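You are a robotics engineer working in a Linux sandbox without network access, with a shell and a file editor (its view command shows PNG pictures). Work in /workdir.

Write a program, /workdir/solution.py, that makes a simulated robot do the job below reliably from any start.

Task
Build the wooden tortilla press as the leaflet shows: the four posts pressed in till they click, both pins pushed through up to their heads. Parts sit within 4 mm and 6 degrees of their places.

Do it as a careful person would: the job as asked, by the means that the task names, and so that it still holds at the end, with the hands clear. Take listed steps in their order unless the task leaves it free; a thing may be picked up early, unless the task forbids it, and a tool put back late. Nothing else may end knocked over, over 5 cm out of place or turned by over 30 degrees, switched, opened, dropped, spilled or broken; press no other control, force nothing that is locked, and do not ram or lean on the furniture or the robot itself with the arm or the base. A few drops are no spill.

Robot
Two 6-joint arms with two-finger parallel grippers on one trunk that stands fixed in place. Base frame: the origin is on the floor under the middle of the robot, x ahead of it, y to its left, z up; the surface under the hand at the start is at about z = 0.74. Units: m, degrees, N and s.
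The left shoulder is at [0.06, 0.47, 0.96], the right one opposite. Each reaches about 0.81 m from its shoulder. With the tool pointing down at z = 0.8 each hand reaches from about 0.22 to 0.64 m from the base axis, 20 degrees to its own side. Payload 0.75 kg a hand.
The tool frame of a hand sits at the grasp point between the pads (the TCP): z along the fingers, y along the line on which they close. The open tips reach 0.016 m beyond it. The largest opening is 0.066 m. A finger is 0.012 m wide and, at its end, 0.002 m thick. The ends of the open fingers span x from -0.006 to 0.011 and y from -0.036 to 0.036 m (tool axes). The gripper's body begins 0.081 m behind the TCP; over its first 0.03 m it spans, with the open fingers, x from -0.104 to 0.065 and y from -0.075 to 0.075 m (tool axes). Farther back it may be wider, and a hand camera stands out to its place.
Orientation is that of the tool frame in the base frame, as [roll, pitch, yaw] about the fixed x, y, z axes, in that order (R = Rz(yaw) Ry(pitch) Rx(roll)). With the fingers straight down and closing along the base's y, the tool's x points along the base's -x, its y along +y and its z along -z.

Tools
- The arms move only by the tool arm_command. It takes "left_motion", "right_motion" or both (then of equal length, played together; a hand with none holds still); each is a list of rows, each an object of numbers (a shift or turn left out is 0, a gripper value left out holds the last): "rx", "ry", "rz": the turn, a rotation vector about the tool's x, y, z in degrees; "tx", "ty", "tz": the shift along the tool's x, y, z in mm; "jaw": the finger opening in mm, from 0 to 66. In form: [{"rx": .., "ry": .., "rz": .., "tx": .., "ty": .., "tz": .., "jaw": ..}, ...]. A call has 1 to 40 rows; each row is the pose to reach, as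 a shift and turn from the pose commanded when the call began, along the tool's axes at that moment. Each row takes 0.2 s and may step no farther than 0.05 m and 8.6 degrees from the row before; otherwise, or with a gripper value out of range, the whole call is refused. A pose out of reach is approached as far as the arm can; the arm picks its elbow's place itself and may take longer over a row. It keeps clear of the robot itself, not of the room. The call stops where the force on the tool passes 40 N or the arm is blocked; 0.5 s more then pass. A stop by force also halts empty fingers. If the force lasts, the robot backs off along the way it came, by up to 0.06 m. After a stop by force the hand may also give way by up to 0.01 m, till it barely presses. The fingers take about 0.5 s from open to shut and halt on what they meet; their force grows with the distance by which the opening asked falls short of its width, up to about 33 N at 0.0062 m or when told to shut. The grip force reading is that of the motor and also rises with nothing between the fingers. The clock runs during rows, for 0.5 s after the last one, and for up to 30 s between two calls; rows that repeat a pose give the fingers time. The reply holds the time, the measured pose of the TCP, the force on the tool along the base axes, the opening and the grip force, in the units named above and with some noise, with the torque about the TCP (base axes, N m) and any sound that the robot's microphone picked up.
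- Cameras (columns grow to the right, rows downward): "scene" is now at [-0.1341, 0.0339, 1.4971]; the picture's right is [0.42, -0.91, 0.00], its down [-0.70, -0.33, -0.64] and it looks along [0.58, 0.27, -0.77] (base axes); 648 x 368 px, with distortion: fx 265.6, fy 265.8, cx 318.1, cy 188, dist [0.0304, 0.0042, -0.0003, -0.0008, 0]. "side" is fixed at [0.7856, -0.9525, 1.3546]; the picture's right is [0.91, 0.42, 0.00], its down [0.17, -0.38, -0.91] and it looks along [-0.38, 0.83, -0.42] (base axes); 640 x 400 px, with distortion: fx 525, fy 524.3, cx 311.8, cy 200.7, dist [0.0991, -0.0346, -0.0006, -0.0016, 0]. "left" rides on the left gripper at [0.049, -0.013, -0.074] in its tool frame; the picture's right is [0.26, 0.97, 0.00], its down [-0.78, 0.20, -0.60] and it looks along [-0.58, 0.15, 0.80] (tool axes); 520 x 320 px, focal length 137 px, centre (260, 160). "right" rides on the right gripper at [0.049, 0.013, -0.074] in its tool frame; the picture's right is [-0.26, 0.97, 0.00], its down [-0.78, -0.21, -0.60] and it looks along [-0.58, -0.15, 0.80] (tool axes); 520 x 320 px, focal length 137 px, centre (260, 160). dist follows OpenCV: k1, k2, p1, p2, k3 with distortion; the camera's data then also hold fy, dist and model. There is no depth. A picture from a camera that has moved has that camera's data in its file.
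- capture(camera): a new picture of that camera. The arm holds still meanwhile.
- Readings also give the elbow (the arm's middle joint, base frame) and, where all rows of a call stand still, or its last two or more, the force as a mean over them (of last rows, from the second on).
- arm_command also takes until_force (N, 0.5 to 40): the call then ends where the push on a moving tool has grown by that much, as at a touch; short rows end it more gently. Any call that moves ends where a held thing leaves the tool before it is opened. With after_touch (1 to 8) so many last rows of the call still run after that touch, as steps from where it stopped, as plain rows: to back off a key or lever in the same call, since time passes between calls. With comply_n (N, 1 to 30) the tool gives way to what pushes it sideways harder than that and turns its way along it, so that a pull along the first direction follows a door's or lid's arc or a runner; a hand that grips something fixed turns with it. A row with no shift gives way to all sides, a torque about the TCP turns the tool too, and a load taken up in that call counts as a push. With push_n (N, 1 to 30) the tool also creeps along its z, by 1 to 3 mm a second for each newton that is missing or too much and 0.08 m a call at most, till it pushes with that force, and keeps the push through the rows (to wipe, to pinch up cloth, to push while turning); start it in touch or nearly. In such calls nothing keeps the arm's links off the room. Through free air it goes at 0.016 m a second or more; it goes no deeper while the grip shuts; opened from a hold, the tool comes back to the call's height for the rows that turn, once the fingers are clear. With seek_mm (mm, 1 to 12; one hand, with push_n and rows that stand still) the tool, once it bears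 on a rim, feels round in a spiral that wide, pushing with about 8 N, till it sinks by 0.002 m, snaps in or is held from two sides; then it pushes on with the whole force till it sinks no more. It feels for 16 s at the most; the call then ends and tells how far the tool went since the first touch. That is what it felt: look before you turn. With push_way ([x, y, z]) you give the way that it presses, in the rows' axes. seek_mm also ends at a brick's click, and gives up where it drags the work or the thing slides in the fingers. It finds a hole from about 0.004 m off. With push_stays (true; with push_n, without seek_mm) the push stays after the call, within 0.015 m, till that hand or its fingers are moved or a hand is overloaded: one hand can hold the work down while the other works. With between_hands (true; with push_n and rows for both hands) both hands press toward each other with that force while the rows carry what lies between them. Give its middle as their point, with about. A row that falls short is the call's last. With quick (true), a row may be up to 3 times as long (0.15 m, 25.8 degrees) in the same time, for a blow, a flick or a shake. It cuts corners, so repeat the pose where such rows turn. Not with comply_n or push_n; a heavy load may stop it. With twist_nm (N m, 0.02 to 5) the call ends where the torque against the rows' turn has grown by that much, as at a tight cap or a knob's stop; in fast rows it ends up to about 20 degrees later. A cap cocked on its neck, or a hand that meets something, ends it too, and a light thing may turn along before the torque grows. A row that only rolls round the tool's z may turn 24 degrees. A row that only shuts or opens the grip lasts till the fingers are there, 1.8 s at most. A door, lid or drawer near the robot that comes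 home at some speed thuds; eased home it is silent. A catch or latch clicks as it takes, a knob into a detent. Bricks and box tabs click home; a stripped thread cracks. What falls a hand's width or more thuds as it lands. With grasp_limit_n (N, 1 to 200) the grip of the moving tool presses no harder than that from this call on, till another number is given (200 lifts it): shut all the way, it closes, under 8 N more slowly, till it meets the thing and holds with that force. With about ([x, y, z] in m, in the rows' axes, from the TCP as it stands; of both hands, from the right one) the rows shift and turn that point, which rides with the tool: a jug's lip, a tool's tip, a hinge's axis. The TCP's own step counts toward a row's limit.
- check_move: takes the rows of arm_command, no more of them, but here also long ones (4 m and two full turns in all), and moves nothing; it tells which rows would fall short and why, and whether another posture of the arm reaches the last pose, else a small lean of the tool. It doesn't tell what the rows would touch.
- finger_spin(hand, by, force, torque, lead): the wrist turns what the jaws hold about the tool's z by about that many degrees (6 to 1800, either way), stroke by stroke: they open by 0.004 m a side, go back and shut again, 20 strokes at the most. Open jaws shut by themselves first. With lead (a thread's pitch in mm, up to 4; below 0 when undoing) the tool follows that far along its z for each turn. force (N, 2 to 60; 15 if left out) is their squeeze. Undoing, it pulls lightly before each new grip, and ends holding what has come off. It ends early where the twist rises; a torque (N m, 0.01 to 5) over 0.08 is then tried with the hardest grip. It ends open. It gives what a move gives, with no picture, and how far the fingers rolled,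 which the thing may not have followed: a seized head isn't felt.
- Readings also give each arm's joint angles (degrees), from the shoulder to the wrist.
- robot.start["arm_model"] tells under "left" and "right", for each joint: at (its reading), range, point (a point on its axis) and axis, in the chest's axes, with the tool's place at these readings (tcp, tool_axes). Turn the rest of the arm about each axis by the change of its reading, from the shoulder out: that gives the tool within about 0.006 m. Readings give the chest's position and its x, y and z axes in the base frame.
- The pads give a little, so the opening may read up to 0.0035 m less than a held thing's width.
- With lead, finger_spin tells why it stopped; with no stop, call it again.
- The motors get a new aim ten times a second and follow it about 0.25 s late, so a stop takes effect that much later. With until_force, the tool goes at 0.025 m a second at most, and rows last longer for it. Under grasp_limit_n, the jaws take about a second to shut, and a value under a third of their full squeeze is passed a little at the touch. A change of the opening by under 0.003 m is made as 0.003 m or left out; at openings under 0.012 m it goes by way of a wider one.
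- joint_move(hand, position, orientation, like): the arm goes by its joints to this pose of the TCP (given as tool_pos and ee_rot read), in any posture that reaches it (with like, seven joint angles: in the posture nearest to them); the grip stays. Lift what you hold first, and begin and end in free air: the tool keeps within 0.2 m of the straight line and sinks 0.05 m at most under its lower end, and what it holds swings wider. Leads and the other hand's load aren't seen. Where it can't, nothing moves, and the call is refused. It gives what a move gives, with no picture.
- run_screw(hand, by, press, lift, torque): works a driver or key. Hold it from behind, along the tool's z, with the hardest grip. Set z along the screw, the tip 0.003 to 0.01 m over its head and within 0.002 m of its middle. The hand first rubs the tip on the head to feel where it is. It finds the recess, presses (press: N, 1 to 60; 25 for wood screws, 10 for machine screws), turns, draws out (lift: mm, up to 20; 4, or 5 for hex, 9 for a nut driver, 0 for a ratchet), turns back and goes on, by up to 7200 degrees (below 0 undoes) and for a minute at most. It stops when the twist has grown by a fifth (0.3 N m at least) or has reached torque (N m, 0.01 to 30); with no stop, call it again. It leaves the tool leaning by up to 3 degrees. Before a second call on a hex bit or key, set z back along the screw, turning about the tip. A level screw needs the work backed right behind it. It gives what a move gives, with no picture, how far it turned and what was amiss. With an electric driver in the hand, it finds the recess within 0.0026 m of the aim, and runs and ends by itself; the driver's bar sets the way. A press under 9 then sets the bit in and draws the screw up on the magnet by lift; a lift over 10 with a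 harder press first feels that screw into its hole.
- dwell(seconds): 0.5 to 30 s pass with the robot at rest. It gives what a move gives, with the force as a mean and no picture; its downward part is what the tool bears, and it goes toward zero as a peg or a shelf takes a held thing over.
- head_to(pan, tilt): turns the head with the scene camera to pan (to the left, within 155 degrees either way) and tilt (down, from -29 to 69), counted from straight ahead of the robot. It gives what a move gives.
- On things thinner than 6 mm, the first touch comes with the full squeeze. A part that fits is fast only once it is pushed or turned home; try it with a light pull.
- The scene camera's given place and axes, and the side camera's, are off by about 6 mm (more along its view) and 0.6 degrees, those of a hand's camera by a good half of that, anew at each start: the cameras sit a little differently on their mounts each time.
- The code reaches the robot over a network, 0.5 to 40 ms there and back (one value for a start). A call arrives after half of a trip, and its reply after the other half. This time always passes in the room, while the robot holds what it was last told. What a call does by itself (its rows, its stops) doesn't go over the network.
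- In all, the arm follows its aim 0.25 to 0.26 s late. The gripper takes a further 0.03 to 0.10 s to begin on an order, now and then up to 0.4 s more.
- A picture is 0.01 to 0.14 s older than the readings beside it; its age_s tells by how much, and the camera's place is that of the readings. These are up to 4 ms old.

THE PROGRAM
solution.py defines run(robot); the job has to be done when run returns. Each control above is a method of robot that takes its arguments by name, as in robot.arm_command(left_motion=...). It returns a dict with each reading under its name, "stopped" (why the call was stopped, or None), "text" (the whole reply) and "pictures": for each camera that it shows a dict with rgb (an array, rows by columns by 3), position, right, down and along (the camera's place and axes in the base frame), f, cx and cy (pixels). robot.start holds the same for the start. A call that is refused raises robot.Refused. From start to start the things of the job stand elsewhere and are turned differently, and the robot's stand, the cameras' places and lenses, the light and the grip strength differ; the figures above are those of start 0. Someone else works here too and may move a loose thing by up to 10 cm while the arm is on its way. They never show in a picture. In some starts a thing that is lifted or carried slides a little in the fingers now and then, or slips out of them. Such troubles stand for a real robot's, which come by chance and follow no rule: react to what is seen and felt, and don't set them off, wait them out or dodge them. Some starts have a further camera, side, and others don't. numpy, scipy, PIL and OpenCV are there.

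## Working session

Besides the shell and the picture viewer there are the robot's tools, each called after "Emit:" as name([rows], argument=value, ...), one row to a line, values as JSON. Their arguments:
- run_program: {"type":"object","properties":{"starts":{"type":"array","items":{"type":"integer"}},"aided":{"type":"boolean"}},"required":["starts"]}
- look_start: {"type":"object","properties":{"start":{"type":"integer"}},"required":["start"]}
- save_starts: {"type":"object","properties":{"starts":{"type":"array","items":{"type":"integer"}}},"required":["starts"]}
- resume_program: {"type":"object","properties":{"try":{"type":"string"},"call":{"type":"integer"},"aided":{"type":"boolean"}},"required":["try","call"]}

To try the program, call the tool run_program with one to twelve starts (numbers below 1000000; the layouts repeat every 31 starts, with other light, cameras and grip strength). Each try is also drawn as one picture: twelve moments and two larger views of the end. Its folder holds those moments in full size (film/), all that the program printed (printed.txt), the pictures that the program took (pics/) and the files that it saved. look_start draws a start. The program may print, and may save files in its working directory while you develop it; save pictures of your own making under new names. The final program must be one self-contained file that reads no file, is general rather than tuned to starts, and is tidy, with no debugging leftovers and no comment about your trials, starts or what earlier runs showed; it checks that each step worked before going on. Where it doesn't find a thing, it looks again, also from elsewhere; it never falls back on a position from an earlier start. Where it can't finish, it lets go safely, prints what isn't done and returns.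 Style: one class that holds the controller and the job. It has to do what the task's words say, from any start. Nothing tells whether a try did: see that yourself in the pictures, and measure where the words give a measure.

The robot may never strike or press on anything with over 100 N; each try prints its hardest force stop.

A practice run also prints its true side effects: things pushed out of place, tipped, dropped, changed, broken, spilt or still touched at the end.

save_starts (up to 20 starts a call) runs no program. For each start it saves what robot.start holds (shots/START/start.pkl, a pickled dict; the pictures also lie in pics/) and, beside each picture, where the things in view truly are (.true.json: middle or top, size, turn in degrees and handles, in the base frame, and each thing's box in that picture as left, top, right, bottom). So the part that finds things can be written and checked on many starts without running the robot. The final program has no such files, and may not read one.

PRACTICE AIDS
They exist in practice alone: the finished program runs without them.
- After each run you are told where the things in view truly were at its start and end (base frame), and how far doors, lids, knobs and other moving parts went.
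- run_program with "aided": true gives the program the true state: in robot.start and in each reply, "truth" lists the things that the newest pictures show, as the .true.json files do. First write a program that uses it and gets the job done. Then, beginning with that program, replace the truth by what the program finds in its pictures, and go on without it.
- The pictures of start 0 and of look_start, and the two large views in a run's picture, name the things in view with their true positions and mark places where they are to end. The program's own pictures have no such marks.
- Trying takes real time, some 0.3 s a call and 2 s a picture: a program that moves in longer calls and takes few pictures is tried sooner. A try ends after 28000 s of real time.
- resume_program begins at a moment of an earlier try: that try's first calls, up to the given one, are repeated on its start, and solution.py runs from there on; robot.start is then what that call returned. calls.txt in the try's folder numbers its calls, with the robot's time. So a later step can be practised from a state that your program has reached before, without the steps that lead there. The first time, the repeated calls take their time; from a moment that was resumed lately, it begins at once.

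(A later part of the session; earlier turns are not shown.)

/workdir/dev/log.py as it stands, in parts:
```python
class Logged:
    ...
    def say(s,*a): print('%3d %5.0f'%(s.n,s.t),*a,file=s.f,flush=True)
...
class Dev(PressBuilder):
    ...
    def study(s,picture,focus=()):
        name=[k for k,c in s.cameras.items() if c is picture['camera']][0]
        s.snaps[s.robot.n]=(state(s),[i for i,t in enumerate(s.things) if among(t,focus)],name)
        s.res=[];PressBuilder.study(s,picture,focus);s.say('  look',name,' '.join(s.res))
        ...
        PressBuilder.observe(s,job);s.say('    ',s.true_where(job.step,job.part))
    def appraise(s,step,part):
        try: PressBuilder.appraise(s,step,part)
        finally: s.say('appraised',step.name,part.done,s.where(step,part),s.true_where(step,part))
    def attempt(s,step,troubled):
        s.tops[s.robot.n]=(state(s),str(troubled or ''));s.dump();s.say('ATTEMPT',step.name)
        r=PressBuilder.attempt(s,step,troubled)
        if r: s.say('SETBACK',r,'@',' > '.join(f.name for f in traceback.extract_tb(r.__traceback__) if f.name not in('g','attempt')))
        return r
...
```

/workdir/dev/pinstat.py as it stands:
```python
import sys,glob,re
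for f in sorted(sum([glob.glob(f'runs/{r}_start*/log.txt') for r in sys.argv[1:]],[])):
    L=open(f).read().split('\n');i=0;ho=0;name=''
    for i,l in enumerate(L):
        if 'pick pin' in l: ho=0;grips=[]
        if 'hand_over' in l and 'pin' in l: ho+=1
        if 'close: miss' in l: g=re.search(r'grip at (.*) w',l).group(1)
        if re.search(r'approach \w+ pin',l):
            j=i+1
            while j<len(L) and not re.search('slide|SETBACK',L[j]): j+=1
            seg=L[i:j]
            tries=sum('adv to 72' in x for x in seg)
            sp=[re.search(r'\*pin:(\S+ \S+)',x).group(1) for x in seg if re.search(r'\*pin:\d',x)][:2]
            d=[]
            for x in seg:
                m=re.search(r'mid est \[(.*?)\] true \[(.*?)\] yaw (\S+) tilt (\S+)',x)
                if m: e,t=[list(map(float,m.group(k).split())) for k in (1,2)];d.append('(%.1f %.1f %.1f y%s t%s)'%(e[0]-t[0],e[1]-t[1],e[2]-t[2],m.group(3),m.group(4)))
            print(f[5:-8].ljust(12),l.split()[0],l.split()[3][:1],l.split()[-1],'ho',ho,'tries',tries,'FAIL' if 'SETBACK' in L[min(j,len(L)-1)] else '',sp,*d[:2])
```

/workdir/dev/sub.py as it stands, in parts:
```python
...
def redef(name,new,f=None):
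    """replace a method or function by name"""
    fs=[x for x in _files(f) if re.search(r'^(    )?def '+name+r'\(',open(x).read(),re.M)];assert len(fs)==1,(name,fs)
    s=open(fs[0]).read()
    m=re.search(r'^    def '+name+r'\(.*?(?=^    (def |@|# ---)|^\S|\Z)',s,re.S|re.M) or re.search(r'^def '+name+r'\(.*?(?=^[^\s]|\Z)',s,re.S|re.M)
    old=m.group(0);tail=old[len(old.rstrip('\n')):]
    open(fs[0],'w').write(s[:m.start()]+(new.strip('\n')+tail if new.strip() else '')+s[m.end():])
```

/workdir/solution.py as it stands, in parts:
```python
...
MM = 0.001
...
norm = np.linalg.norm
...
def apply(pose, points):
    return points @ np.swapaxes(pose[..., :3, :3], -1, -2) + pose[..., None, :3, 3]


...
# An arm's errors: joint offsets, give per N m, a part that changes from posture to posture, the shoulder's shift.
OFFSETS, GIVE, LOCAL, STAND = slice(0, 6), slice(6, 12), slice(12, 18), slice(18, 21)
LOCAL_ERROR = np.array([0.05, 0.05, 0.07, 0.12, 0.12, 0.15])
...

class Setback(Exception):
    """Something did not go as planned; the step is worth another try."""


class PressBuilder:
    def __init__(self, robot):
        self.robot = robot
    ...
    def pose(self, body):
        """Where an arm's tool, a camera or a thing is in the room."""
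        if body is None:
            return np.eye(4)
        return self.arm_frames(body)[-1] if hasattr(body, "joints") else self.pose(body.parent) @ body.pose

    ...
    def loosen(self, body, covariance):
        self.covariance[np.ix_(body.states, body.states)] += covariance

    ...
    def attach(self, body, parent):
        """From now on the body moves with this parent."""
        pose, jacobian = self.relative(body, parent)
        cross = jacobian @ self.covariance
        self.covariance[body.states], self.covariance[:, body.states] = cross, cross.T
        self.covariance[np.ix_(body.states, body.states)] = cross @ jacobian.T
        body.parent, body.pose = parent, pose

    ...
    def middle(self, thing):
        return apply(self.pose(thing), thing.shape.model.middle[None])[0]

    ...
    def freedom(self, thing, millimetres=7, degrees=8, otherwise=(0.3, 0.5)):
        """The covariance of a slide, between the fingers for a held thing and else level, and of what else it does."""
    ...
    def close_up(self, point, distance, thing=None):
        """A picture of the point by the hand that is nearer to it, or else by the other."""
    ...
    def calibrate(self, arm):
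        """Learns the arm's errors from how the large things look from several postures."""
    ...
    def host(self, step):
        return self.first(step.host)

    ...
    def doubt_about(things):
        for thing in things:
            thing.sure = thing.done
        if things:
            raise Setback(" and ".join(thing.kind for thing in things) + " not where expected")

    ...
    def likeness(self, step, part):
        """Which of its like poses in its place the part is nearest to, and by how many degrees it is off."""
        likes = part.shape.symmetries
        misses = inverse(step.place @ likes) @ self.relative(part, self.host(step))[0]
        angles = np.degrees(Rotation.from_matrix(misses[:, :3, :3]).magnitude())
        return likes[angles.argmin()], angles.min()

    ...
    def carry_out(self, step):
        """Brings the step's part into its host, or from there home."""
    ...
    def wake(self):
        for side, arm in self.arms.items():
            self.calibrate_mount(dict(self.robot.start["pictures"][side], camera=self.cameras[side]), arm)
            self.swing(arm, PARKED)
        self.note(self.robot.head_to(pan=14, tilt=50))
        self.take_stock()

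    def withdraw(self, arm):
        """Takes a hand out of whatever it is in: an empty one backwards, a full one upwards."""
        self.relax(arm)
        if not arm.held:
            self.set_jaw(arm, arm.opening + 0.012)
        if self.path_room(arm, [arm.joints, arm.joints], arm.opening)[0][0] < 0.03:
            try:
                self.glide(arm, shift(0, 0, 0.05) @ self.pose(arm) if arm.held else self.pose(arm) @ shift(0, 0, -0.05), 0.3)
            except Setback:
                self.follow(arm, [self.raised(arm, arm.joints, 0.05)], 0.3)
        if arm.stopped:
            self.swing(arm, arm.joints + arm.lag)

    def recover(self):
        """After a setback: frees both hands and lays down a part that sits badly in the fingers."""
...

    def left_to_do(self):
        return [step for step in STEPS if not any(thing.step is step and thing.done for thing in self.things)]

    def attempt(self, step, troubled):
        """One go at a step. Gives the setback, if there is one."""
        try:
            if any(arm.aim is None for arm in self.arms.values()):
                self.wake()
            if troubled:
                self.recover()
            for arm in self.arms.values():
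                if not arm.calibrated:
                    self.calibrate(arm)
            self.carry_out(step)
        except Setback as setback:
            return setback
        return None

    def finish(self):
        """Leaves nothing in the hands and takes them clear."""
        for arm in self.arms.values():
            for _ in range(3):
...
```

View /workdir/runs/019_start10/film.png

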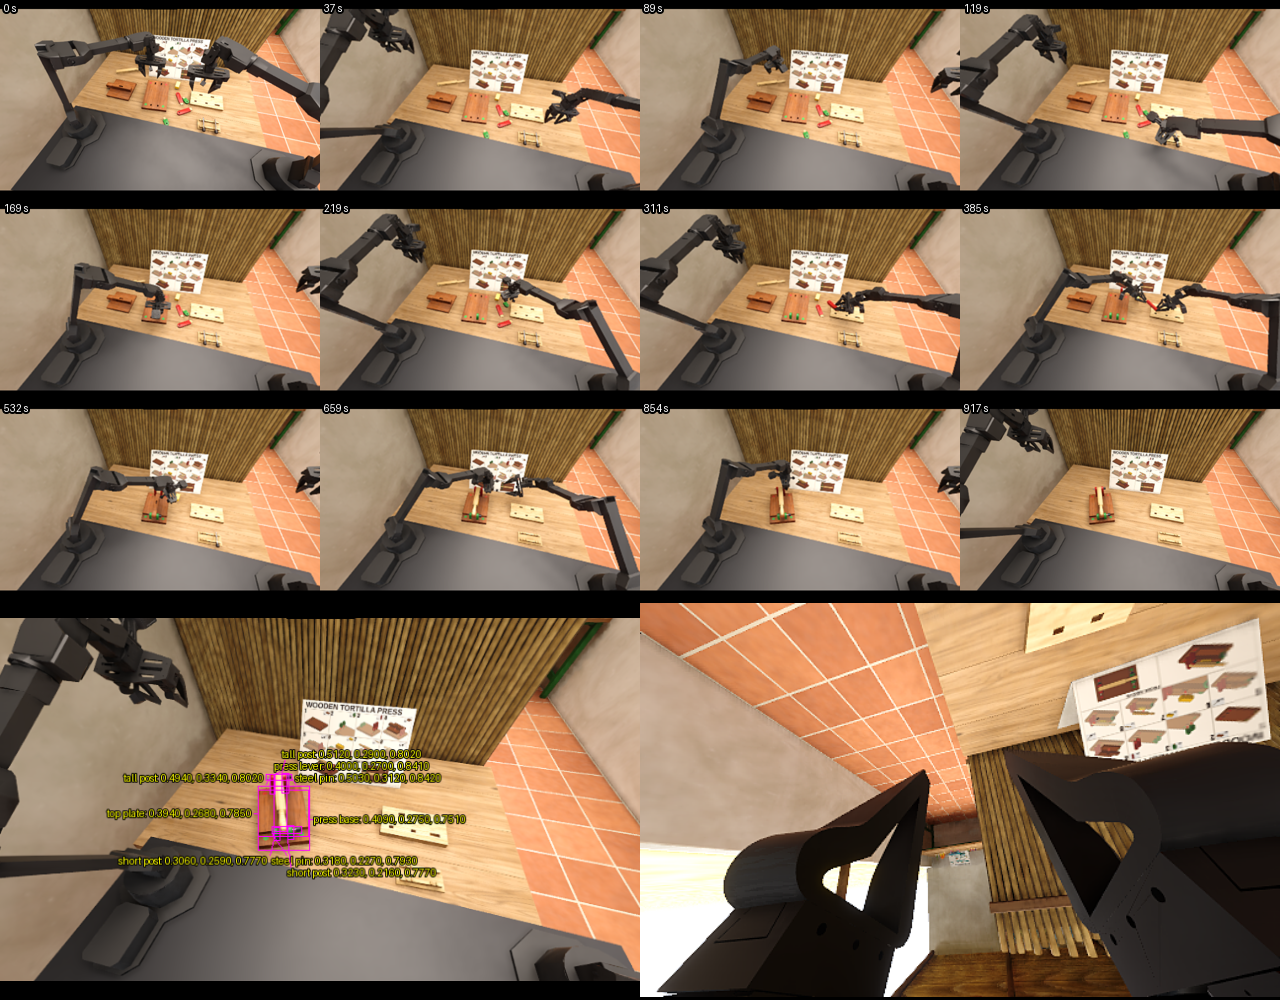

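```bash
cd /workdir && cat > tmp/ed.py <<'EOF'
from dev.sub import *
sub('''class Setback(Exception):
    """Something did not go as planned; the step is worth another try."""
''','''class Setback(Exception):
    """Something did not go as planned; the step is worth another try."""


TROUBLES = (Setback, ArithmeticError, LookupError, ValueError, cv2.error)  # a search or a fit may also break down
''')
redef('attempt','''
    def attempt(self, step, troubled):
        """One go at a step; after the last one comes a review. Gives the setback, if there is one."""
        try:
            if any(arm.aim is None for arm in self.arms.values()):
                self.wake()
            if troubled:
                self.recover()
            for arm in self.arms.values():
                if not arm.calibrated:
                    self.calibrate(arm)
            self.carry_out(step)
            if not self.left_to_do():
                self.review(step)
        except TROUBLES as setback:
            return setback
        return None
''')
sub('''                except Setback:
                    continue
''','''                except TROUBLES:
                    continue
''')
sub('''    def left_to_do(self):''','''    def review(self, last):
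        """The pins hold it all together: one that has come back out since it was pushed home is not done."""
        for pin in self.things:
            if pin.kind == "pin" and pin.step is not last and self.examine(pin.step, pin):
                pin.done = -self.offset(pin.step, pin) @ pin.step.way < 2.5 * MM

    def left_to_do(self):''')
redef('appraise','''
    def examine(self, step, part):
        """Looks at a part in its host, from elsewhere too if need be. Gives whether it was seen."""
        part.seen, point = False, apply(self.pose(part), (part.shape.lead + part.shape.centre)[None] / 2)[0]
        for _ in range(3):
            picture = self.close_up(self.middle(part) if step.kind == "pin" else point, 0.11, part)
            if picture:
                self.loosen(self.base, self.freedom(self.base, 0.5, 0.3, (0.01, 0.01)))
                self.study(picture, (self.host(step), part))
            if part.seen or not picture:
                break
            self.viewpoints.append(self.pose(picture["camera"].parent))
        self.viewpoints.clear()
        return part.seen

    def appraise(self, step, part):
        """A released part is done, or has to be gripped again, or counts as loose again."""
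        seen = self.examine(step, part)
        offset, askew = self.offset(step, part), self.likeness(step, part)[1]
        aside = norm(np.cross(offset, step.way))
        if not seen and self.host(step).absent:
            self.doubt_about([self.base])
        if not seen or aside > 0.015 or askew > 15:
            self.attach(part, None)
            part.step, part.sure = None, False
            raise Setback(f"the {step.name} has not stayed in its place")
        if step.kind == "pin":
            part.done = -offset @ step.way < 1.5 * MM
        elif not step.kind.endswith("post"):
            part.done = aside < step.tolerance and -offset @ step.way < 2.5 * MM and askew < 3.5
        part.sure = True
''')
sub("OFFSETS, GIVE, LOCAL, STAND = slice(0, 6), slice(6, 12), slice(12, 18), slice(18, 21)","LOCAL, STAND = slice(12, 18), slice(18, 21)")
sub("""        if r: s.say('SETBACK',r,'@',""","""        if r and not isinstance(r,Setback): s.say('CRASH',''.join(traceback.format_exception(r)))
        if r: s.say('SETBACK',r,'@',""",'dev/log.py')
EOF
./py tmp/ed.py && ./mkdev && ./py dev/lint.py solution.py | grep -v 'unused local'; python3 --version
cat > dev/rep.sh <<'EOF'
#!/bin/bash
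# dev/rep.sh RUN : short report of a batch
for d in runs/$1_start*; do echo "== $d $(grep -E ' END' $d/log.txt) drags $(grep -cE '^ *[0-9]+ +[0-9]+ drag' $d/log.txt) regrips $(grep -c ' regrip ' $d/log.txt | head -1)"; grep -E "SETBACK|CRASH|!!" $d/log.txt | grep -v "snap" | cut -c1-170; done
EOF
chmod +x dev/rep.sh
```

```text
unused global init_truth
self attrs undefined set()
methods unused {'__getattr__'}
fields unused set()
Python 3.13.15
```

Emit:
run_program(starts=[45,46,47,53,54,55,56,57,58,60,61,38], aided=true)

```text
start 45: the program ran to its end; ended at 665 s after 450 calls; force stops 0; side effects: none; picture: runs/020_start45/film.png
truly, at the start (base frame, m): press base middle [0.359, 0.101, 0.751], turned -90.0 degrees; top plate middle [0.331, 0.391, 0.763], turned -76.0 degrees; pressure block middle [0.385, -0.128, 0.757], turned 91.0 degrees; press lever middle [0.592, 0.404, 0.752], turned -154.0 degrees; steel pin middle [0.298, -0.091, 0.764], turned -102.0 degrees; steel pin middle [0.283, -0.161, 0.764], turned -102.0 degrees; short post middle [0.562, 0.158, 0.747], turned -176.0 degrees; short post middle [0.58, -0.226, 0.747], turned -136.0 degrees; tall post middle [0.509, 0.029, 0.747], turned -146.0 degrees; tall post middle [0.316, -0.275, 0.747], turned 78.0 degrees; pin rest middle [0.295, -0.127, 0.752], turned -102.0 degrees; slotted board middle [0.495, -0.238, 0.75], turned -81.0 degrees; leaflet middle [0.727, 0.068, 0.873], turned -90.0 degrees
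truly, at the end (base frame, m): press base middle [0.358, 0.101, 0.751], turned -90.0 degrees; top plate middle [0.359, 0.116, 0.785], turned -90.0 degrees; pressure block middle [0.359, 0.101, 0.813], turned 90.0 degrees; press lever middle [0.36, 0.111, 0.841], turned -90.0 degrees; steel pin middle [0.358, 0.203, 0.793], turned -90.0 degrees; steel pin middle [0.358, 0.0, 0.841], turned -90.0 degrees; short post middle [0.382, 0.203, 0.777], turned 91.0 degrees; short post middle [0.335, 0.203, 0.777], turned 90.0 degrees; tall post middle [0.382, 0.0, 0.802], turned -90.0 degrees; tall post middle [0.335, 0.0, 0.802], turned 90.0 degrees
The tortilla press is built.

start 46: the program ran to its end; ended at 745 s after 512 calls; force stops 0; side effects: none; picture: runs/020_start46/film.png
truly, at the start (base frame, m): press base middle [0.387, 0.191, 0.751], turned -89.0 degrees; top plate middle [0.374, 0.47, 0.763], turned -73.0 degrees; pressure block middle [0.626, -0.234, 0.757], turned -139.0 degrees; press lever middle [0.577, 0.521, 0.752], turned 84.0 degrees; steel pin middle [0.311, -0.013, 0.764], turned -69.0 degrees; steel pin middle [0.336, -0.08, 0.764], turned -69.0 degrees; short post middle [0.568, 0.247, 0.747], turned -72.0 degrees; short post middle [0.598, -0.019, 0.747], turned 176.0 degrees; tall post middle [0.506, -0.271, 0.747], turned -139.0 degrees; tall post middle [0.343, -0.194, 0.747], turned -132.0 degrees; pin rest middle [0.328, -0.044, 0.752], turned -69.0 degrees; slotted board middle [0.52, -0.09, 0.75], turned -90.0 degrees
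truly, at the end (base frame, m): press base middle [0.386, 0.192, 0.751], turned -89.0 degrees; top plate middle [0.386, 0.208, 0.785], turned -89.0 degrees; pressure block middle [0.386, 0.193, 0.813], turned -90.0 degrees; press lever middle [0.386, 0.201, 0.841], turned -89.0 degrees; steel pin middle [0.385, 0.294, 0.793], turned -89.0 degrees; steel pin middle [0.388, 0.09, 0.841], turned -89.0 degrees; short post middle [0.361, 0.293, 0.777], turned -89.0 degrees; short post middle [0.408, 0.294, 0.777], turned 91.0 degrees; tall post middle [0.411, 0.091, 0.802], turned -89.0 degrees; tall post middle [0.364, 0.09, 0.802], turned 91.0 degrees
The tortilla press is built.

start 47: the program ran to its end; ended at 723 s after 480 calls; force stops 1, the hardest at 46 N; side effects: none; picture: runs/020_start47/film.png
truly, at the start (base frame, m): press base middle [0.379, 0.094, 0.751], turned -93.0 degrees; top plate middle [0.292, 0.378, 0.763], turned -91.0 degrees; pressure block middle [0.582, -0.27, 0.757], turned -64.0 degrees; press lever middle [0.604, 0.415, 0.752], turned 165.0 degrees; steel pin middle [0.266, -0.138, 0.764], turned -62.0 degrees; steel pin middle [0.3, -0.201, 0.764], turned -62.0 degrees; short post middle [0.391, -0.139, 0.747], turned 1.0 degrees; short post middle [0.526, 0.109, 0.747], turned 167.0 degrees; tall post middle [0.576, -0.105, 0.747], turned 177.0 degrees; tall post middle [0.286, -0.38, 0.747], turned 174.0 degrees; slotted board middle [0.47, -0.19, 0.75], turned -90.0 degrees; pin rest middle [0.287, -0.167, 0.752], turned -62.0 degrees
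truly, at the end (base frame, m): press base middle [0.382, 0.084, 0.751], turned -92.0 degrees; top plate middle [0.383, 0.099, 0.785], turned -92.0 degrees; pressure block middle [0.383, 0.083, 0.813], turned -92.0 degrees; press lever middle [0.384, 0.093, 0.841], turned -92.0 degrees; steel pin middle [0.385, 0.185, 0.793], turned -92.0 degrees; steel pin middle [0.379, -0.017, 0.841], turned -92.0 degrees; short post middle [0.362, 0.186, 0.777], turned 89.0 degrees; short post middle [0.409, 0.185, 0.777], turned -92.0 degrees; tall post middle [0.403, -0.018, 0.802], turned -91.0 degrees; tall post middle [0.356, -0.017, 0.802], turned 88.0 degrees
The tortilla press is built.

start 53: the program ran to its end; ended at 585 s after 409 calls; force stops 0; side effects: none; picture: runs/020_start53/film.png
truly, at the start (base frame, m): press base middle [0.51, 0.171, 0.751], turned 90.0 degrees; top plate middle [0.379, 0.488, 0.763], turned -164.0 degrees; pressure block middle [0.547, -0.26, 0.757], turned 170.0 degrees; press lever middle [0.662, 0.583, 0.752], turned -108.0 degrees; steel pin middle [0.323, -0.038, 0.764], turned -79.0 degrees; steel pin middle [0.337, -0.109, 0.764], turned -79.0 degrees; short post middle [0.549, 0.356, 0.747], turned -138.0 degrees; short post middle [0.325, 0.099, 0.747], turned -33.0 degrees; tall post middle [0.416, -0.158, 0.747], turned -177.0 degrees; tall post middle [0.683, -0.175, 0.747], turned 155.0 degrees; pin rest middle [0.335, -0.073, 0.752], turned -79.0 degrees; slotted board middle [0.52, -0.09, 0.75], turned -90.0 degrees; leaflet middle [0.748, 0.18, 0.873], turned -94.0 degrees
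truly, at the end (base frame, m): press base middle [0.508, 0.171, 0.751], turned 90.0 degrees; top plate middle [0.508, 0.156, 0.785], turned 90.0 degrees; pressure block middle [0.547, -0.26, 0.757], turned 170.0 degrees; press lever middle [0.662, 0.583, 0.752], turned -108.0 degrees; steel pin middle [0.558, 0.07, 0.792], turned 91.0 degrees; steel pin middle [0.337, -0.107, 0.764], turned -78.0 degrees; short post middle [0.485, 0.07, 0.777], turned 91.0 degrees; short post middle [0.532, 0.07, 0.777], turned -90.0 degrees; tall post middle [0.532, 0.273, 0.802], turned -90.0 degrees; tall post middle [0.485, 0.273, 0.802], turned -90.0 degrees
Not done: pin of the plate, pressure block, lever, pin of the lever. Last setback: no hand gets at the pin of the plate.

start 54: the program ran to its end; ended at 686 s after 469 calls; force stops 0; side effects: none; picture: runs/020_start54/film.png
truly, at the start (base frame, m): press base middle [0.412, 0.182, 0.751], turned -93.0 degrees; top plate middle [0.344, 0.45, 0.763], turned -83.0 degrees; pressure block middle [0.387, -0.329, 0.757], turned -152.0 degrees; press lever middle [0.597, 0.468, 0.752], turned 89.0 degrees; steel pin middle [0.317, -0.079, 0.764], turned -92.0 degrees; steel pin middle [0.315, -0.15, 0.764], turned -92.0 degrees; short post middle [0.381, -0.23, 0.747], turned 83.0 degrees; short post middle [0.594, 0.061, 0.747], turned -116.0 degrees; tall post middle [0.461, -0.008, 0.747], turned -88.0 degrees; tall post middle [0.662, -0.256, 0.747], turned -72.0 degrees; pin rest middle [0.321, -0.115, 0.752], turned -92.0 degrees; slotted board middle [0.52, -0.14, 0.75], turned -90.0 degrees
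truly, at the end (base frame, m): press base middle [0.413, 0.182, 0.751], turned -94.0 degrees; top plate middle [0.414, 0.197, 0.785], turned -93.0 degrees; pressure block middle [0.413, 0.181, 0.813], turned -93.0 degrees; press lever middle [0.414, 0.191, 0.841], turned -93.0 degrees; steel pin middle [0.419, 0.283, 0.793], turned -93.0 degrees; steel pin middle [0.407, 0.081, 0.841], turned -94.0 degrees; short post middle [0.396, 0.285, 0.777], turned 87.0 degrees; short post middle [0.443, 0.282, 0.777], turned -94.0 degrees; tall post middle [0.43, 0.079, 0.802], turned -93.0 degrees; tall post middle [0.383, 0.082, 0.802], turned -94.0 degrees
The tortilla press is built.

start 55: the program ran to its end; ended at 725 s after 482 calls; force stops 0; side effects: none; picture: runs/020_start55/film.png
truly, at the start (base frame, m): press base middle [0.339, 0.256, 0.751], turned 2.0 degrees; top plate middle [0.312, 0.633, 0.763], turned 67.0 degrees; pressure block middle [0.519, -0.161, 0.757], turned 170.0 degrees; press lever middle [0.501, 0.512, 0.752], turned 75.0 degrees; steel pin middle [0.255, 0.076, 0.764], turned -71.0 degrees; steel pin middle [0.278, 0.008, 0.764], turned -71.0 degrees; short post middle [0.516, 0.215, 0.747], turned 170.0 degrees; short post middle [0.213, -0.017, 0.747], turned -22.0 degrees; tall post middle [0.513, 0.073, 0.747], turned 25.0 degrees; tall post middle [0.349, -0.189, 0.747], turned -17.0 degrees; leaflet middle [0.679, 0.309, 0.873], turned -93.0 degrees; pin rest middle [0.271, 0.043, 0.752], turned -71.0 degrees; slotted board middle [0.42, 0.01, 0.75], turned -90.0 degrees
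truly, at the end (base frame, m): press base middle [0.339, 0.257, 0.751], turned 1.0 degrees; top plate middle [0.324, 0.257, 0.785], turned 1.0 degrees; pressure block middle [0.34, 0.258, 0.813], turned -179.0 degrees; press lever middle [0.33, 0.257, 0.841], turned 2.0 degrees; steel pin middle [0.238, 0.254, 0.792], turned 1.0 degrees; steel pin middle [0.441, 0.259, 0.841], turned 1.0 degrees; short post middle [0.238, 0.231, 0.777], turned 1.0 degrees; short post middle [0.237, 0.278, 0.777], turned -178.0 degrees; tall post middle [0.44, 0.283, 0.802], turned -178.0 degrees; tall post middle [0.441, 0.236, 0.802], turned -179.0 degrees
The tortilla press is built.

start 56: the program ran to its end; ended at 755 s after 502 calls; force stops 0; side effects: none; picture: runs/020_start56/film.png
truly, at the start (base frame, m): press base middle [0.448, 0.122, 0.751], turned 87.0 degrees; top plate middle [0.424, 0.486, 0.763], turned 102.0 degrees; pressure block middle [0.378, -0.308, 0.757], turned 63.0 degrees; press lever middle [0.626, 0.414, 0.752], turned 71.0 degrees; steel pin middle [0.37, -0.132, 0.764], turned -84.0 degrees; steel pin middle [0.378, -0.203, 0.764], turned -84.0 degrees; short post middle [0.458, -0.203, 0.747], turned 141.0 degrees; short post middle [0.66, -0.109, 0.747], turned -26.0 degrees; tall post middle [0.475, -0.392, 0.747], turned 97.0 degrees; tall post middle [0.606, 0.073, 0.747], turned 166.0 degrees; pin rest middle [0.379, -0.167, 0.752], turned -84.0 degrees; slotted board middle [0.57, -0.19, 0.75], turned -90.0 degrees
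truly, at the end (base frame, m): press base middle [0.445, 0.124, 0.751], turned 88.0 degrees; top plate middle [0.444, 0.108, 0.785], turned 88.0 degrees; pressure block middle [0.445, 0.123, 0.813], turned -92.0 degrees; press lever middle [0.445, 0.114, 0.841], turned 88.0 degrees; steel pin middle [0.449, 0.225, 0.841], turned 88.0 degrees; steel pin middle [0.441, 0.022, 0.793], turned 87.0 degrees; short post middle [0.465, 0.021, 0.777], turned 88.0 degrees; short post middle [0.418, 0.023, 0.777], turned -92.0 degrees; tall post middle [0.473, 0.224, 0.802], turned 88.0 degrees; tall post middle [0.426, 0.226, 0.802], turned 88.0 degrees
The tortilla press is built.

start 57: the program ran to its end; ended at 734 s after 505 calls; force stops 0; side effects: none; picture: runs/020_start57/film.png
truly, at the start (base frame, m): press base middle [0.401, 0.194, 0.751], turned -169.0 degrees; top plate middle [0.38, 0.458, 0.763], turned 180.0 degrees; pressure block middle [0.27, -0.207, 0.757], turned -61.0 degrees; press lever middle [0.528, 0.543, 0.752], turned -87.0 degrees; steel pin middle [0.272, -0.018, 0.764], turned -114.0 degrees; steel pin middle [0.242, -0.083, 0.764], turned -114.0 degrees; short post middle [0.489, 0.041, 0.747], turned 71.0 degrees; short post middle [0.479, -0.275, 0.747], turned 155.0 degrees; tall post middle [0.313, -0.104, 0.747], turned -36.0 degrees; tall post middle [0.564, -0.154, 0.747], turned 1.0 degrees; slotted board middle [0.47, -0.09, 0.75], turned -90.0 degrees; pin rest middle [0.262, -0.053, 0.752], turned -114.0 degrees
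truly, at the end (base frame, m): press base middle [0.405, 0.187, 0.751], turned -167.0 degrees; top plate middle [0.419, 0.191, 0.785], turned -168.0 degrees; pressure block middle [0.404, 0.188, 0.813], turned -168.0 degrees; press lever middle [0.413, 0.19, 0.841], turned -167.0 degrees; steel pin middle [0.504, 0.21, 0.793], turned -167.0 degrees; steel pin middle [0.306, 0.165, 0.841], turned -167.0 degrees; short post middle [0.509, 0.186, 0.777], turned -168.0 degrees; short post middle [0.499, 0.232, 0.777], turned -168.0 degrees; tall post middle [0.301, 0.187, 0.802], turned -167.0 degrees; tall post middle [0.311, 0.142, 0.802], turned 13.0 degrees
The tortilla press is built.

start 58: the program ran to its end; ended at 963 s after 601 calls; force stops 0; side effects: none; picture: runs/020_start58/film.png
truly, at the start (base frame, m): press base middle [0.39, 0.307, 0.751], turned -3.0 degrees; top plate middle [0.355, 0.535, 0.763], turned 79.0 degrees; pressure block middle [0.478, 0.118, 0.757], turned 9.0 degrees; press lever middle [0.559, 0.567, 0.752], turned -89.0 degrees; steel pin middle [0.282, 0.028, 0.764], turned -88.0 degrees; steel pin middle [0.284, -0.043, 0.764], turned -88.0 degrees; short post middle [0.258, -0.154, 0.747], turned 52.0 degrees; short post middle [0.359, 0.159, 0.747], turned -105.0 degrees; tall post middle [0.382, -0.022, 0.747], turned -1.0 degrees; tall post middle [0.586, -0.066, 0.747], turned -175.0 degrees; pin rest middle [0.288, -0.007, 0.752], turned -88.0 degrees; slotted board middle [0.47, -0.04, 0.75], turned -90.0 degrees; leaflet middle [0.709, 0.29, 0.873], turned -86.0 degrees
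truly, at the end (base frame, m): press base middle [0.39, 0.307, 0.751], turned -3.0 degrees; top plate middle [0.355, 0.535, 0.763], turned 79.0 degrees; pressure block middle [0.478, 0.118, 0.757], turned 9.0 degrees; press lever middle [0.559, 0.567, 0.752], turned -89.0 degrees; steel pin middle [0.282, 0.028, 0.764], turned -88.0 degrees; steel pin middle [0.284, -0.043, 0.764], turned -88.0 degrees; short post middle [0.287, 0.289, 0.777], turned 177.0 degrees; short post middle [0.285, 0.343, 0.777], turned 99.0 degrees; tall post middle [0.382, -0.022, 0.747], turned -1.0 degrees; tall post middle [0.586, -0.066, 0.747], turned -175.0 degrees
Not done: green post 2, red post 1, red post 2, top plate, pin of the plate, pressure block, lever, pin of the lever.

start 60: the program ran to its end; ended at 641 s after 431 calls; force stops 0; side effects: none; picture: runs/020_start60/film.png
truly, at the start (base frame, m): press base middle [0.448, 0.246, 0.751], turned -91.0 degrees; top plate middle [0.422, 0.597, 0.763], turned -101.0 degrees; pressure block middle [0.586, 0.21, 0.757], turned -38.0 degrees; press lever middle [0.374, 0.428, 0.752], turned 173.0 degrees; steel pin middle [0.357, 0.017, 0.764], turned -82.0 degrees; steel pin middle [0.368, -0.054, 0.764], turned -81.0 degrees; short post middle [0.296, 0.142, 0.747], turned 173.0 degrees; short post middle [0.516, -0.207, 0.747], turned 44.0 degrees; tall post middle [0.582, 0.322, 0.747], turned 175.0 degrees; tall post middle [0.362, -0.215, 0.747], turned 65.0 degrees; pin rest middle [0.367, -0.018, 0.752], turned -82.0 degrees; slotted board middle [0.52, -0.04, 0.75], turned -90.0 degrees; leaflet middle [0.756, 0.335, 0.873], turned -91.0 degrees
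truly, at the end (base frame, m): press base middle [0.448, 0.246, 0.751], turned -91.0 degrees; top plate middle [0.448, 0.262, 0.785], turned -91.0 degrees; pressure block middle [0.448, 0.247, 0.813], turned -91.0 degrees; press lever middle [0.449, 0.255, 0.841], turned -90.0 degrees; steel pin middle [0.449, 0.348, 0.793], turned -91.0 degrees; steel pin middle [0.447, 0.145, 0.841], turned -91.0 degrees; short post middle [0.472, 0.347, 0.777], turned 89.0 degrees; short post middle [0.425, 0.348, 0.777], turned 90.0 degrees; tall post middle [0.47, 0.145, 0.802], turned -90.0 degrees; tall post middle [0.423, 0.145, 0.802], turned -90.0 degrees
The tortilla press is built.

start 61: the program ran to its end; ended at 665 s after 457 calls; force stops 0; side effects: none; picture: runs/020_start61/film.png
truly, at the start (base frame, m): press base middle [0.44, 0.2, 0.751], turned -90.0 degrees; top plate middle [0.364, 0.486, 0.763], turned -101.0 degrees; pressure block middle [0.57, 0.075, 0.757], turned 95.0 degrees; press lever middle [0.587, 0.515, 0.752], turned -98.0 degrees; steel pin middle [0.355, -0.034, 0.764], turned -90.0 degrees; steel pin middle [0.355, -0.106, 0.764], turned -90.0 degrees; short post middle [0.439, -0.023, 0.747], turned -9.0 degrees; short post middle [0.389, -0.191, 0.747], turned -178.0 degrees; tall post middle [0.31, 0.044, 0.747], turned 75.0 degrees; tall post middle [0.322, 0.176, 0.747], turned 12.0 degrees; pin rest middle [0.36, -0.07, 0.752], turned -90.0 degrees; slotted board middle [0.52, -0.09, 0.75], turned -90.0 degrees
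truly, at the end (base frame, m): press base middle [0.442, 0.199, 0.751], turned -89.0 degrees; top plate middle [0.442, 0.215, 0.785], turned -89.0 degrees; pressure block middle [0.442, 0.199, 0.813], turned -89.0 degrees; press lever middle [0.441, 0.208, 0.841], turned -88.0 degrees; steel pin middle [0.44, 0.301, 0.792], turned -89.0 degrees; steel pin middle [0.444, 0.098, 0.841], turned -89.0 degrees; short post middle [0.464, 0.301, 0.777], turned 91.0 degrees; short post middle [0.417, 0.3, 0.777], turned 91.0 degrees; tall post middle [0.421, 0.097, 0.802], turned 91.0 degrees; tall post middle [0.468, 0.098, 0.802], turned 91.0 degrees
The tortilla press is built.

start 38: the program ran to its end; ended at 632 s after 433 calls; force stops 0; side effects: none; picture: runs/020_start38/film.png
truly, at the start (base frame, m): press base middle [0.402, 0.11, 0.751], turned -8.0 degrees; top plate middle [0.337, 0.412, 0.763], turned 110.0 degrees; pressure block middle [0.541, -0.058, 0.757], turned -175.0 degrees; press lever middle [0.625, 0.383, 0.752], turned -55.0 degrees; steel pin middle [0.286, -0.046, 0.764], turned -89.0 degrees; steel pin middle [0.288, -0.118, 0.764], turned -89.0 degrees; short post middle [0.378, -0.215, 0.747], turned 172.0 degrees; short post middle [0.309, -0.25, 0.747], turned 74.0 degrees; tall post middle [0.557, -0.199, 0.747], turned 10.0 degrees; tall post middle [0.542, -0.341, 0.747], turned 105.0 degrees; slotted board middle [0.47, -0.19, 0.75], turned -90.0 degrees; pin rest middle [0.292, -0.082, 0.752], turned -89.0 degrees
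truly, at the end (base frame, m): press base middle [0.401, 0.113, 0.751], turned -9.0 degrees; top plate middle [0.386, 0.114, 0.785], turned -10.0 degrees; pressure block middle [0.401, 0.111, 0.813], turned 171.0 degrees; press lever middle [0.392, 0.114, 0.841], turned -8.0 degrees; steel pin middle [0.301, 0.129, 0.792], turned -9.0 degrees; steel pin middle [0.502, 0.097, 0.841], turned -9.0 degrees; short post middle [0.305, 0.152, 0.777], turned -9.0 degrees; short post middle [0.297, 0.106, 0.777], turned 171.0 degrees; tall post middle [0.505, 0.12, 0.802], turned -9.0 degrees; tall post middle [0.498, 0.074, 0.802], turned 171.0 degrees
The tortilla press is built.
```

```bash
cd /workdir; dev/rep.sh 020 | uniq -f2 -c | cut -c1-190; ./py dev/pinstat.py 020
```

```text
      1 == runs/020_start38 433   632 END [] drags 0 regrips 2
      1 == runs/020_start45 450   665 END [] drags 0 regrips 2
      1 == runs/020_start46 512   745 END [] drags 1 regrips 2
      1 383   585    !! arm_command stopped in row 6 (left hand): the held thing left the tool; the commanded pose is now the measured one []
      1 383   585 SETBACK the lever has slipped @ carry_out > fetch > pick_up > pick > glide > follow > play > command > order
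      1 == runs/020_start47 480   723 END [] drags 1 regrips 4
      1 436   662    !! arm_command stopped in row 15 (left hand): the force on the tool passed its limit at 46 N (the readings are from after the stop); the commanded pose is no
      1 436   662 SETBACK stopped in row 15 (left hand): the force on the tool passed its limit at 46 N (the readings are from after the stop); the commanded pose is now the meas
      1 == runs/020_start53 409   585 END ['pin of the plate', 'pressure block', 'lever', 'pin of the lever'] drags 1 regrips 13
      1 166   265 SETBACK the green post 2 does not go in @ carry_out > enter
     13 355   540 SETBACK no hand gets at the pin of the plate @ carry_out > regrip
      1 == runs/020_start54 469   686 END [] drags 0 regrips 2
      1 == runs/020_start55 482   725 END [] drags 1 regrips 2
      1 == runs/020_start56 502   755 END [] drags 4 regrips 2
      1  87   167 SETBACK short post not where expected @ carry_out > fetch > pick_up > drag > drag > watch > doubt_about
      1 == runs/020_start57 505   734 END [] drags 2 regrips 3
      1 259   414 SETBACK plate not where expected @ carry_out > approach > observe > observe > check > doubt_about
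      1 == runs/020_start58 601   963 END ['green post 2', 'red post 1', 'red post 2', 'top plate', 'pin of the plate', 'pressure block', 'lever', 'pin of the lever'] drags 0 regrips 2
      1 234   352 SETBACK the green post 2 has not stayed in its place @ carry_out > appraise > appraise
      1 251   380 SETBACK short post not where expected @ carry_out > fetch > pick_up > pick > take > watch > doubt_about
      1 321   506 SETBACK the short post is nowhere to be seen @ carry_out > fetch > survey > locate
      6 332   528 SETBACK short post not where expected @ carry_out > fetch > pick_up > pick > take > watch > doubt_about
      2 484   789 SETBACK the short post is nowhere to be seen @ carry_out > fetch > survey > locate
      1 == runs/020_start60 431   641 END [] drags 0 regrips 2
      1 == runs/020_start61 457   665 END [] drags 2 regrips 2
      1  83   172 SETBACK short post not where expected @ carry_out > fetch > pick_up > drag > drag > watch > doubt_about
020_start38  249 l plate ho 0 tries 1  [] (-0.5 -1.4 0.8 y0 t15) (-0.3 -1.1 1.0 y0 t15)
020_start38  378 l lever ho 0 tries 1  [] (-0.6 0.5 1.4 y0 t23) (-0.6 0.7 1.7 y0 t23)
020_start45  273 l plate ho 0 tries 1  [] (0.2 0.0 1.5 y1 t2) (0.4 0.1 0.6 y1 t2)
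020_start45  388 r lever ho 0 tries 2  [] (0.5 0.2 0.7 y0 t15) (0.2 0.4 -0.1 y-1 t15)
020_start46  291 l plate ho 0 tries 1  [] (0.3 0.4 -0.5 y0 t15) (0.3 -0.6 -0.9 y0 t14)
020_start46  462 l lever ho 0 tries 1  [] (-0.1 0.5 0.7 y0 t44) (-0.1 0.6 0.3 y0 t45)
020_start47  297 l plate ho 0 tries 1  [] (-0.6 0.2 0.3 y1 t16) (-0.5 0.0 0.8 y0 t16)
020_start47  410 r lever ho 0 tries 1  ['0.71/79(0.5mm 0.6d)', '0.87/80(0.3mm 0.2d)'] (-0.3 0.0 0.7 y0 t30) (0.4 -0.5 1.0 y-1 t30)
020_start53  328 l plate ho 0 tries 1  ['0.89/76(1.1mm 0.2d)', '0.87/80(1.3mm 0.7d)'] (0.1 0.7 -0.8 y2 t32) (0.8 1.9 -1.4 y1 t32)
020_start54  278 l plate ho 0 tries 1  [] (0.1 0.1 0.8 y0 t5) (-0.3 -0.4 0.3 y0 t5)
020_start54  405 r lever ho 0 tries 2  ['0.82/71(1.3mm 1.8d)', '0.85/64(0.7mm 0.7d)'] (-0.7 -1.7 1.0 y0 t30) (-0.5 -0.3 0.1 y0 t30)
020_start55  314 l plate ho 0 tries 1  [] (-1.3 0.7 1.7 y0 t15) (-1.2 0.7 0.6 y0 t15)
020_start55  432 l lever ho 0 tries 1  [] (-0.8 0.0 -0.1 y1 t15) (-0.4 -0.3 -0.3 y1 t15)
020_start56  326 r plate ho 0 tries 1  ['0.92/88(0.8mm 0.2d)', '0.78/94(0.4mm 0.2d)'] (-0.7 0.2 0.9 y0 t31) (-0.2 0.2 1.0 y0 t31)
020_start56  451 l lever ho 0 tries 1  [] (1.0 0.9 2.2 y1 t16) (0.0 0.4 2.3 y1 t16)
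020_start57  309 l plate ho 0 tries 1  [] (-1.1 1.2 -0.5 y2 t13) (-0.9 0.9 0.3 y1 t14)
020_start57  453 l lever ho 0 tries 1  [] (-1.1 -1.1 0.3 y1 t16) (-0.7 -1.4 -0.1 y1 t15)
020_start60  278 l plate ho 0 tries 1  [] (0.9 -1.2 0.6 y0 t1) (1.0 -0.8 0.2 y0 t0)
020_start60  382 l lever ho 0 tries 1  [] (-0.4 -0.8 0.4 y2 t44) (-0.2 -1.2 -0.1 y1 t44)
020_start61  279 l plate ho 0 tries 1  [] (-0.5 0.3 1.0 y0 t15) (0.1 -0.2 -0.1 y0 t15)
020_start61  390 r lever ho 0 tries 2  ['0.84/83(0.5mm 0.7d)', '0.73/76(0.5mm 0.6d)'] (0.5 -0.4 1.2 y-1 t45) (0.6 -0.6 1.7 y-1 t45)
```

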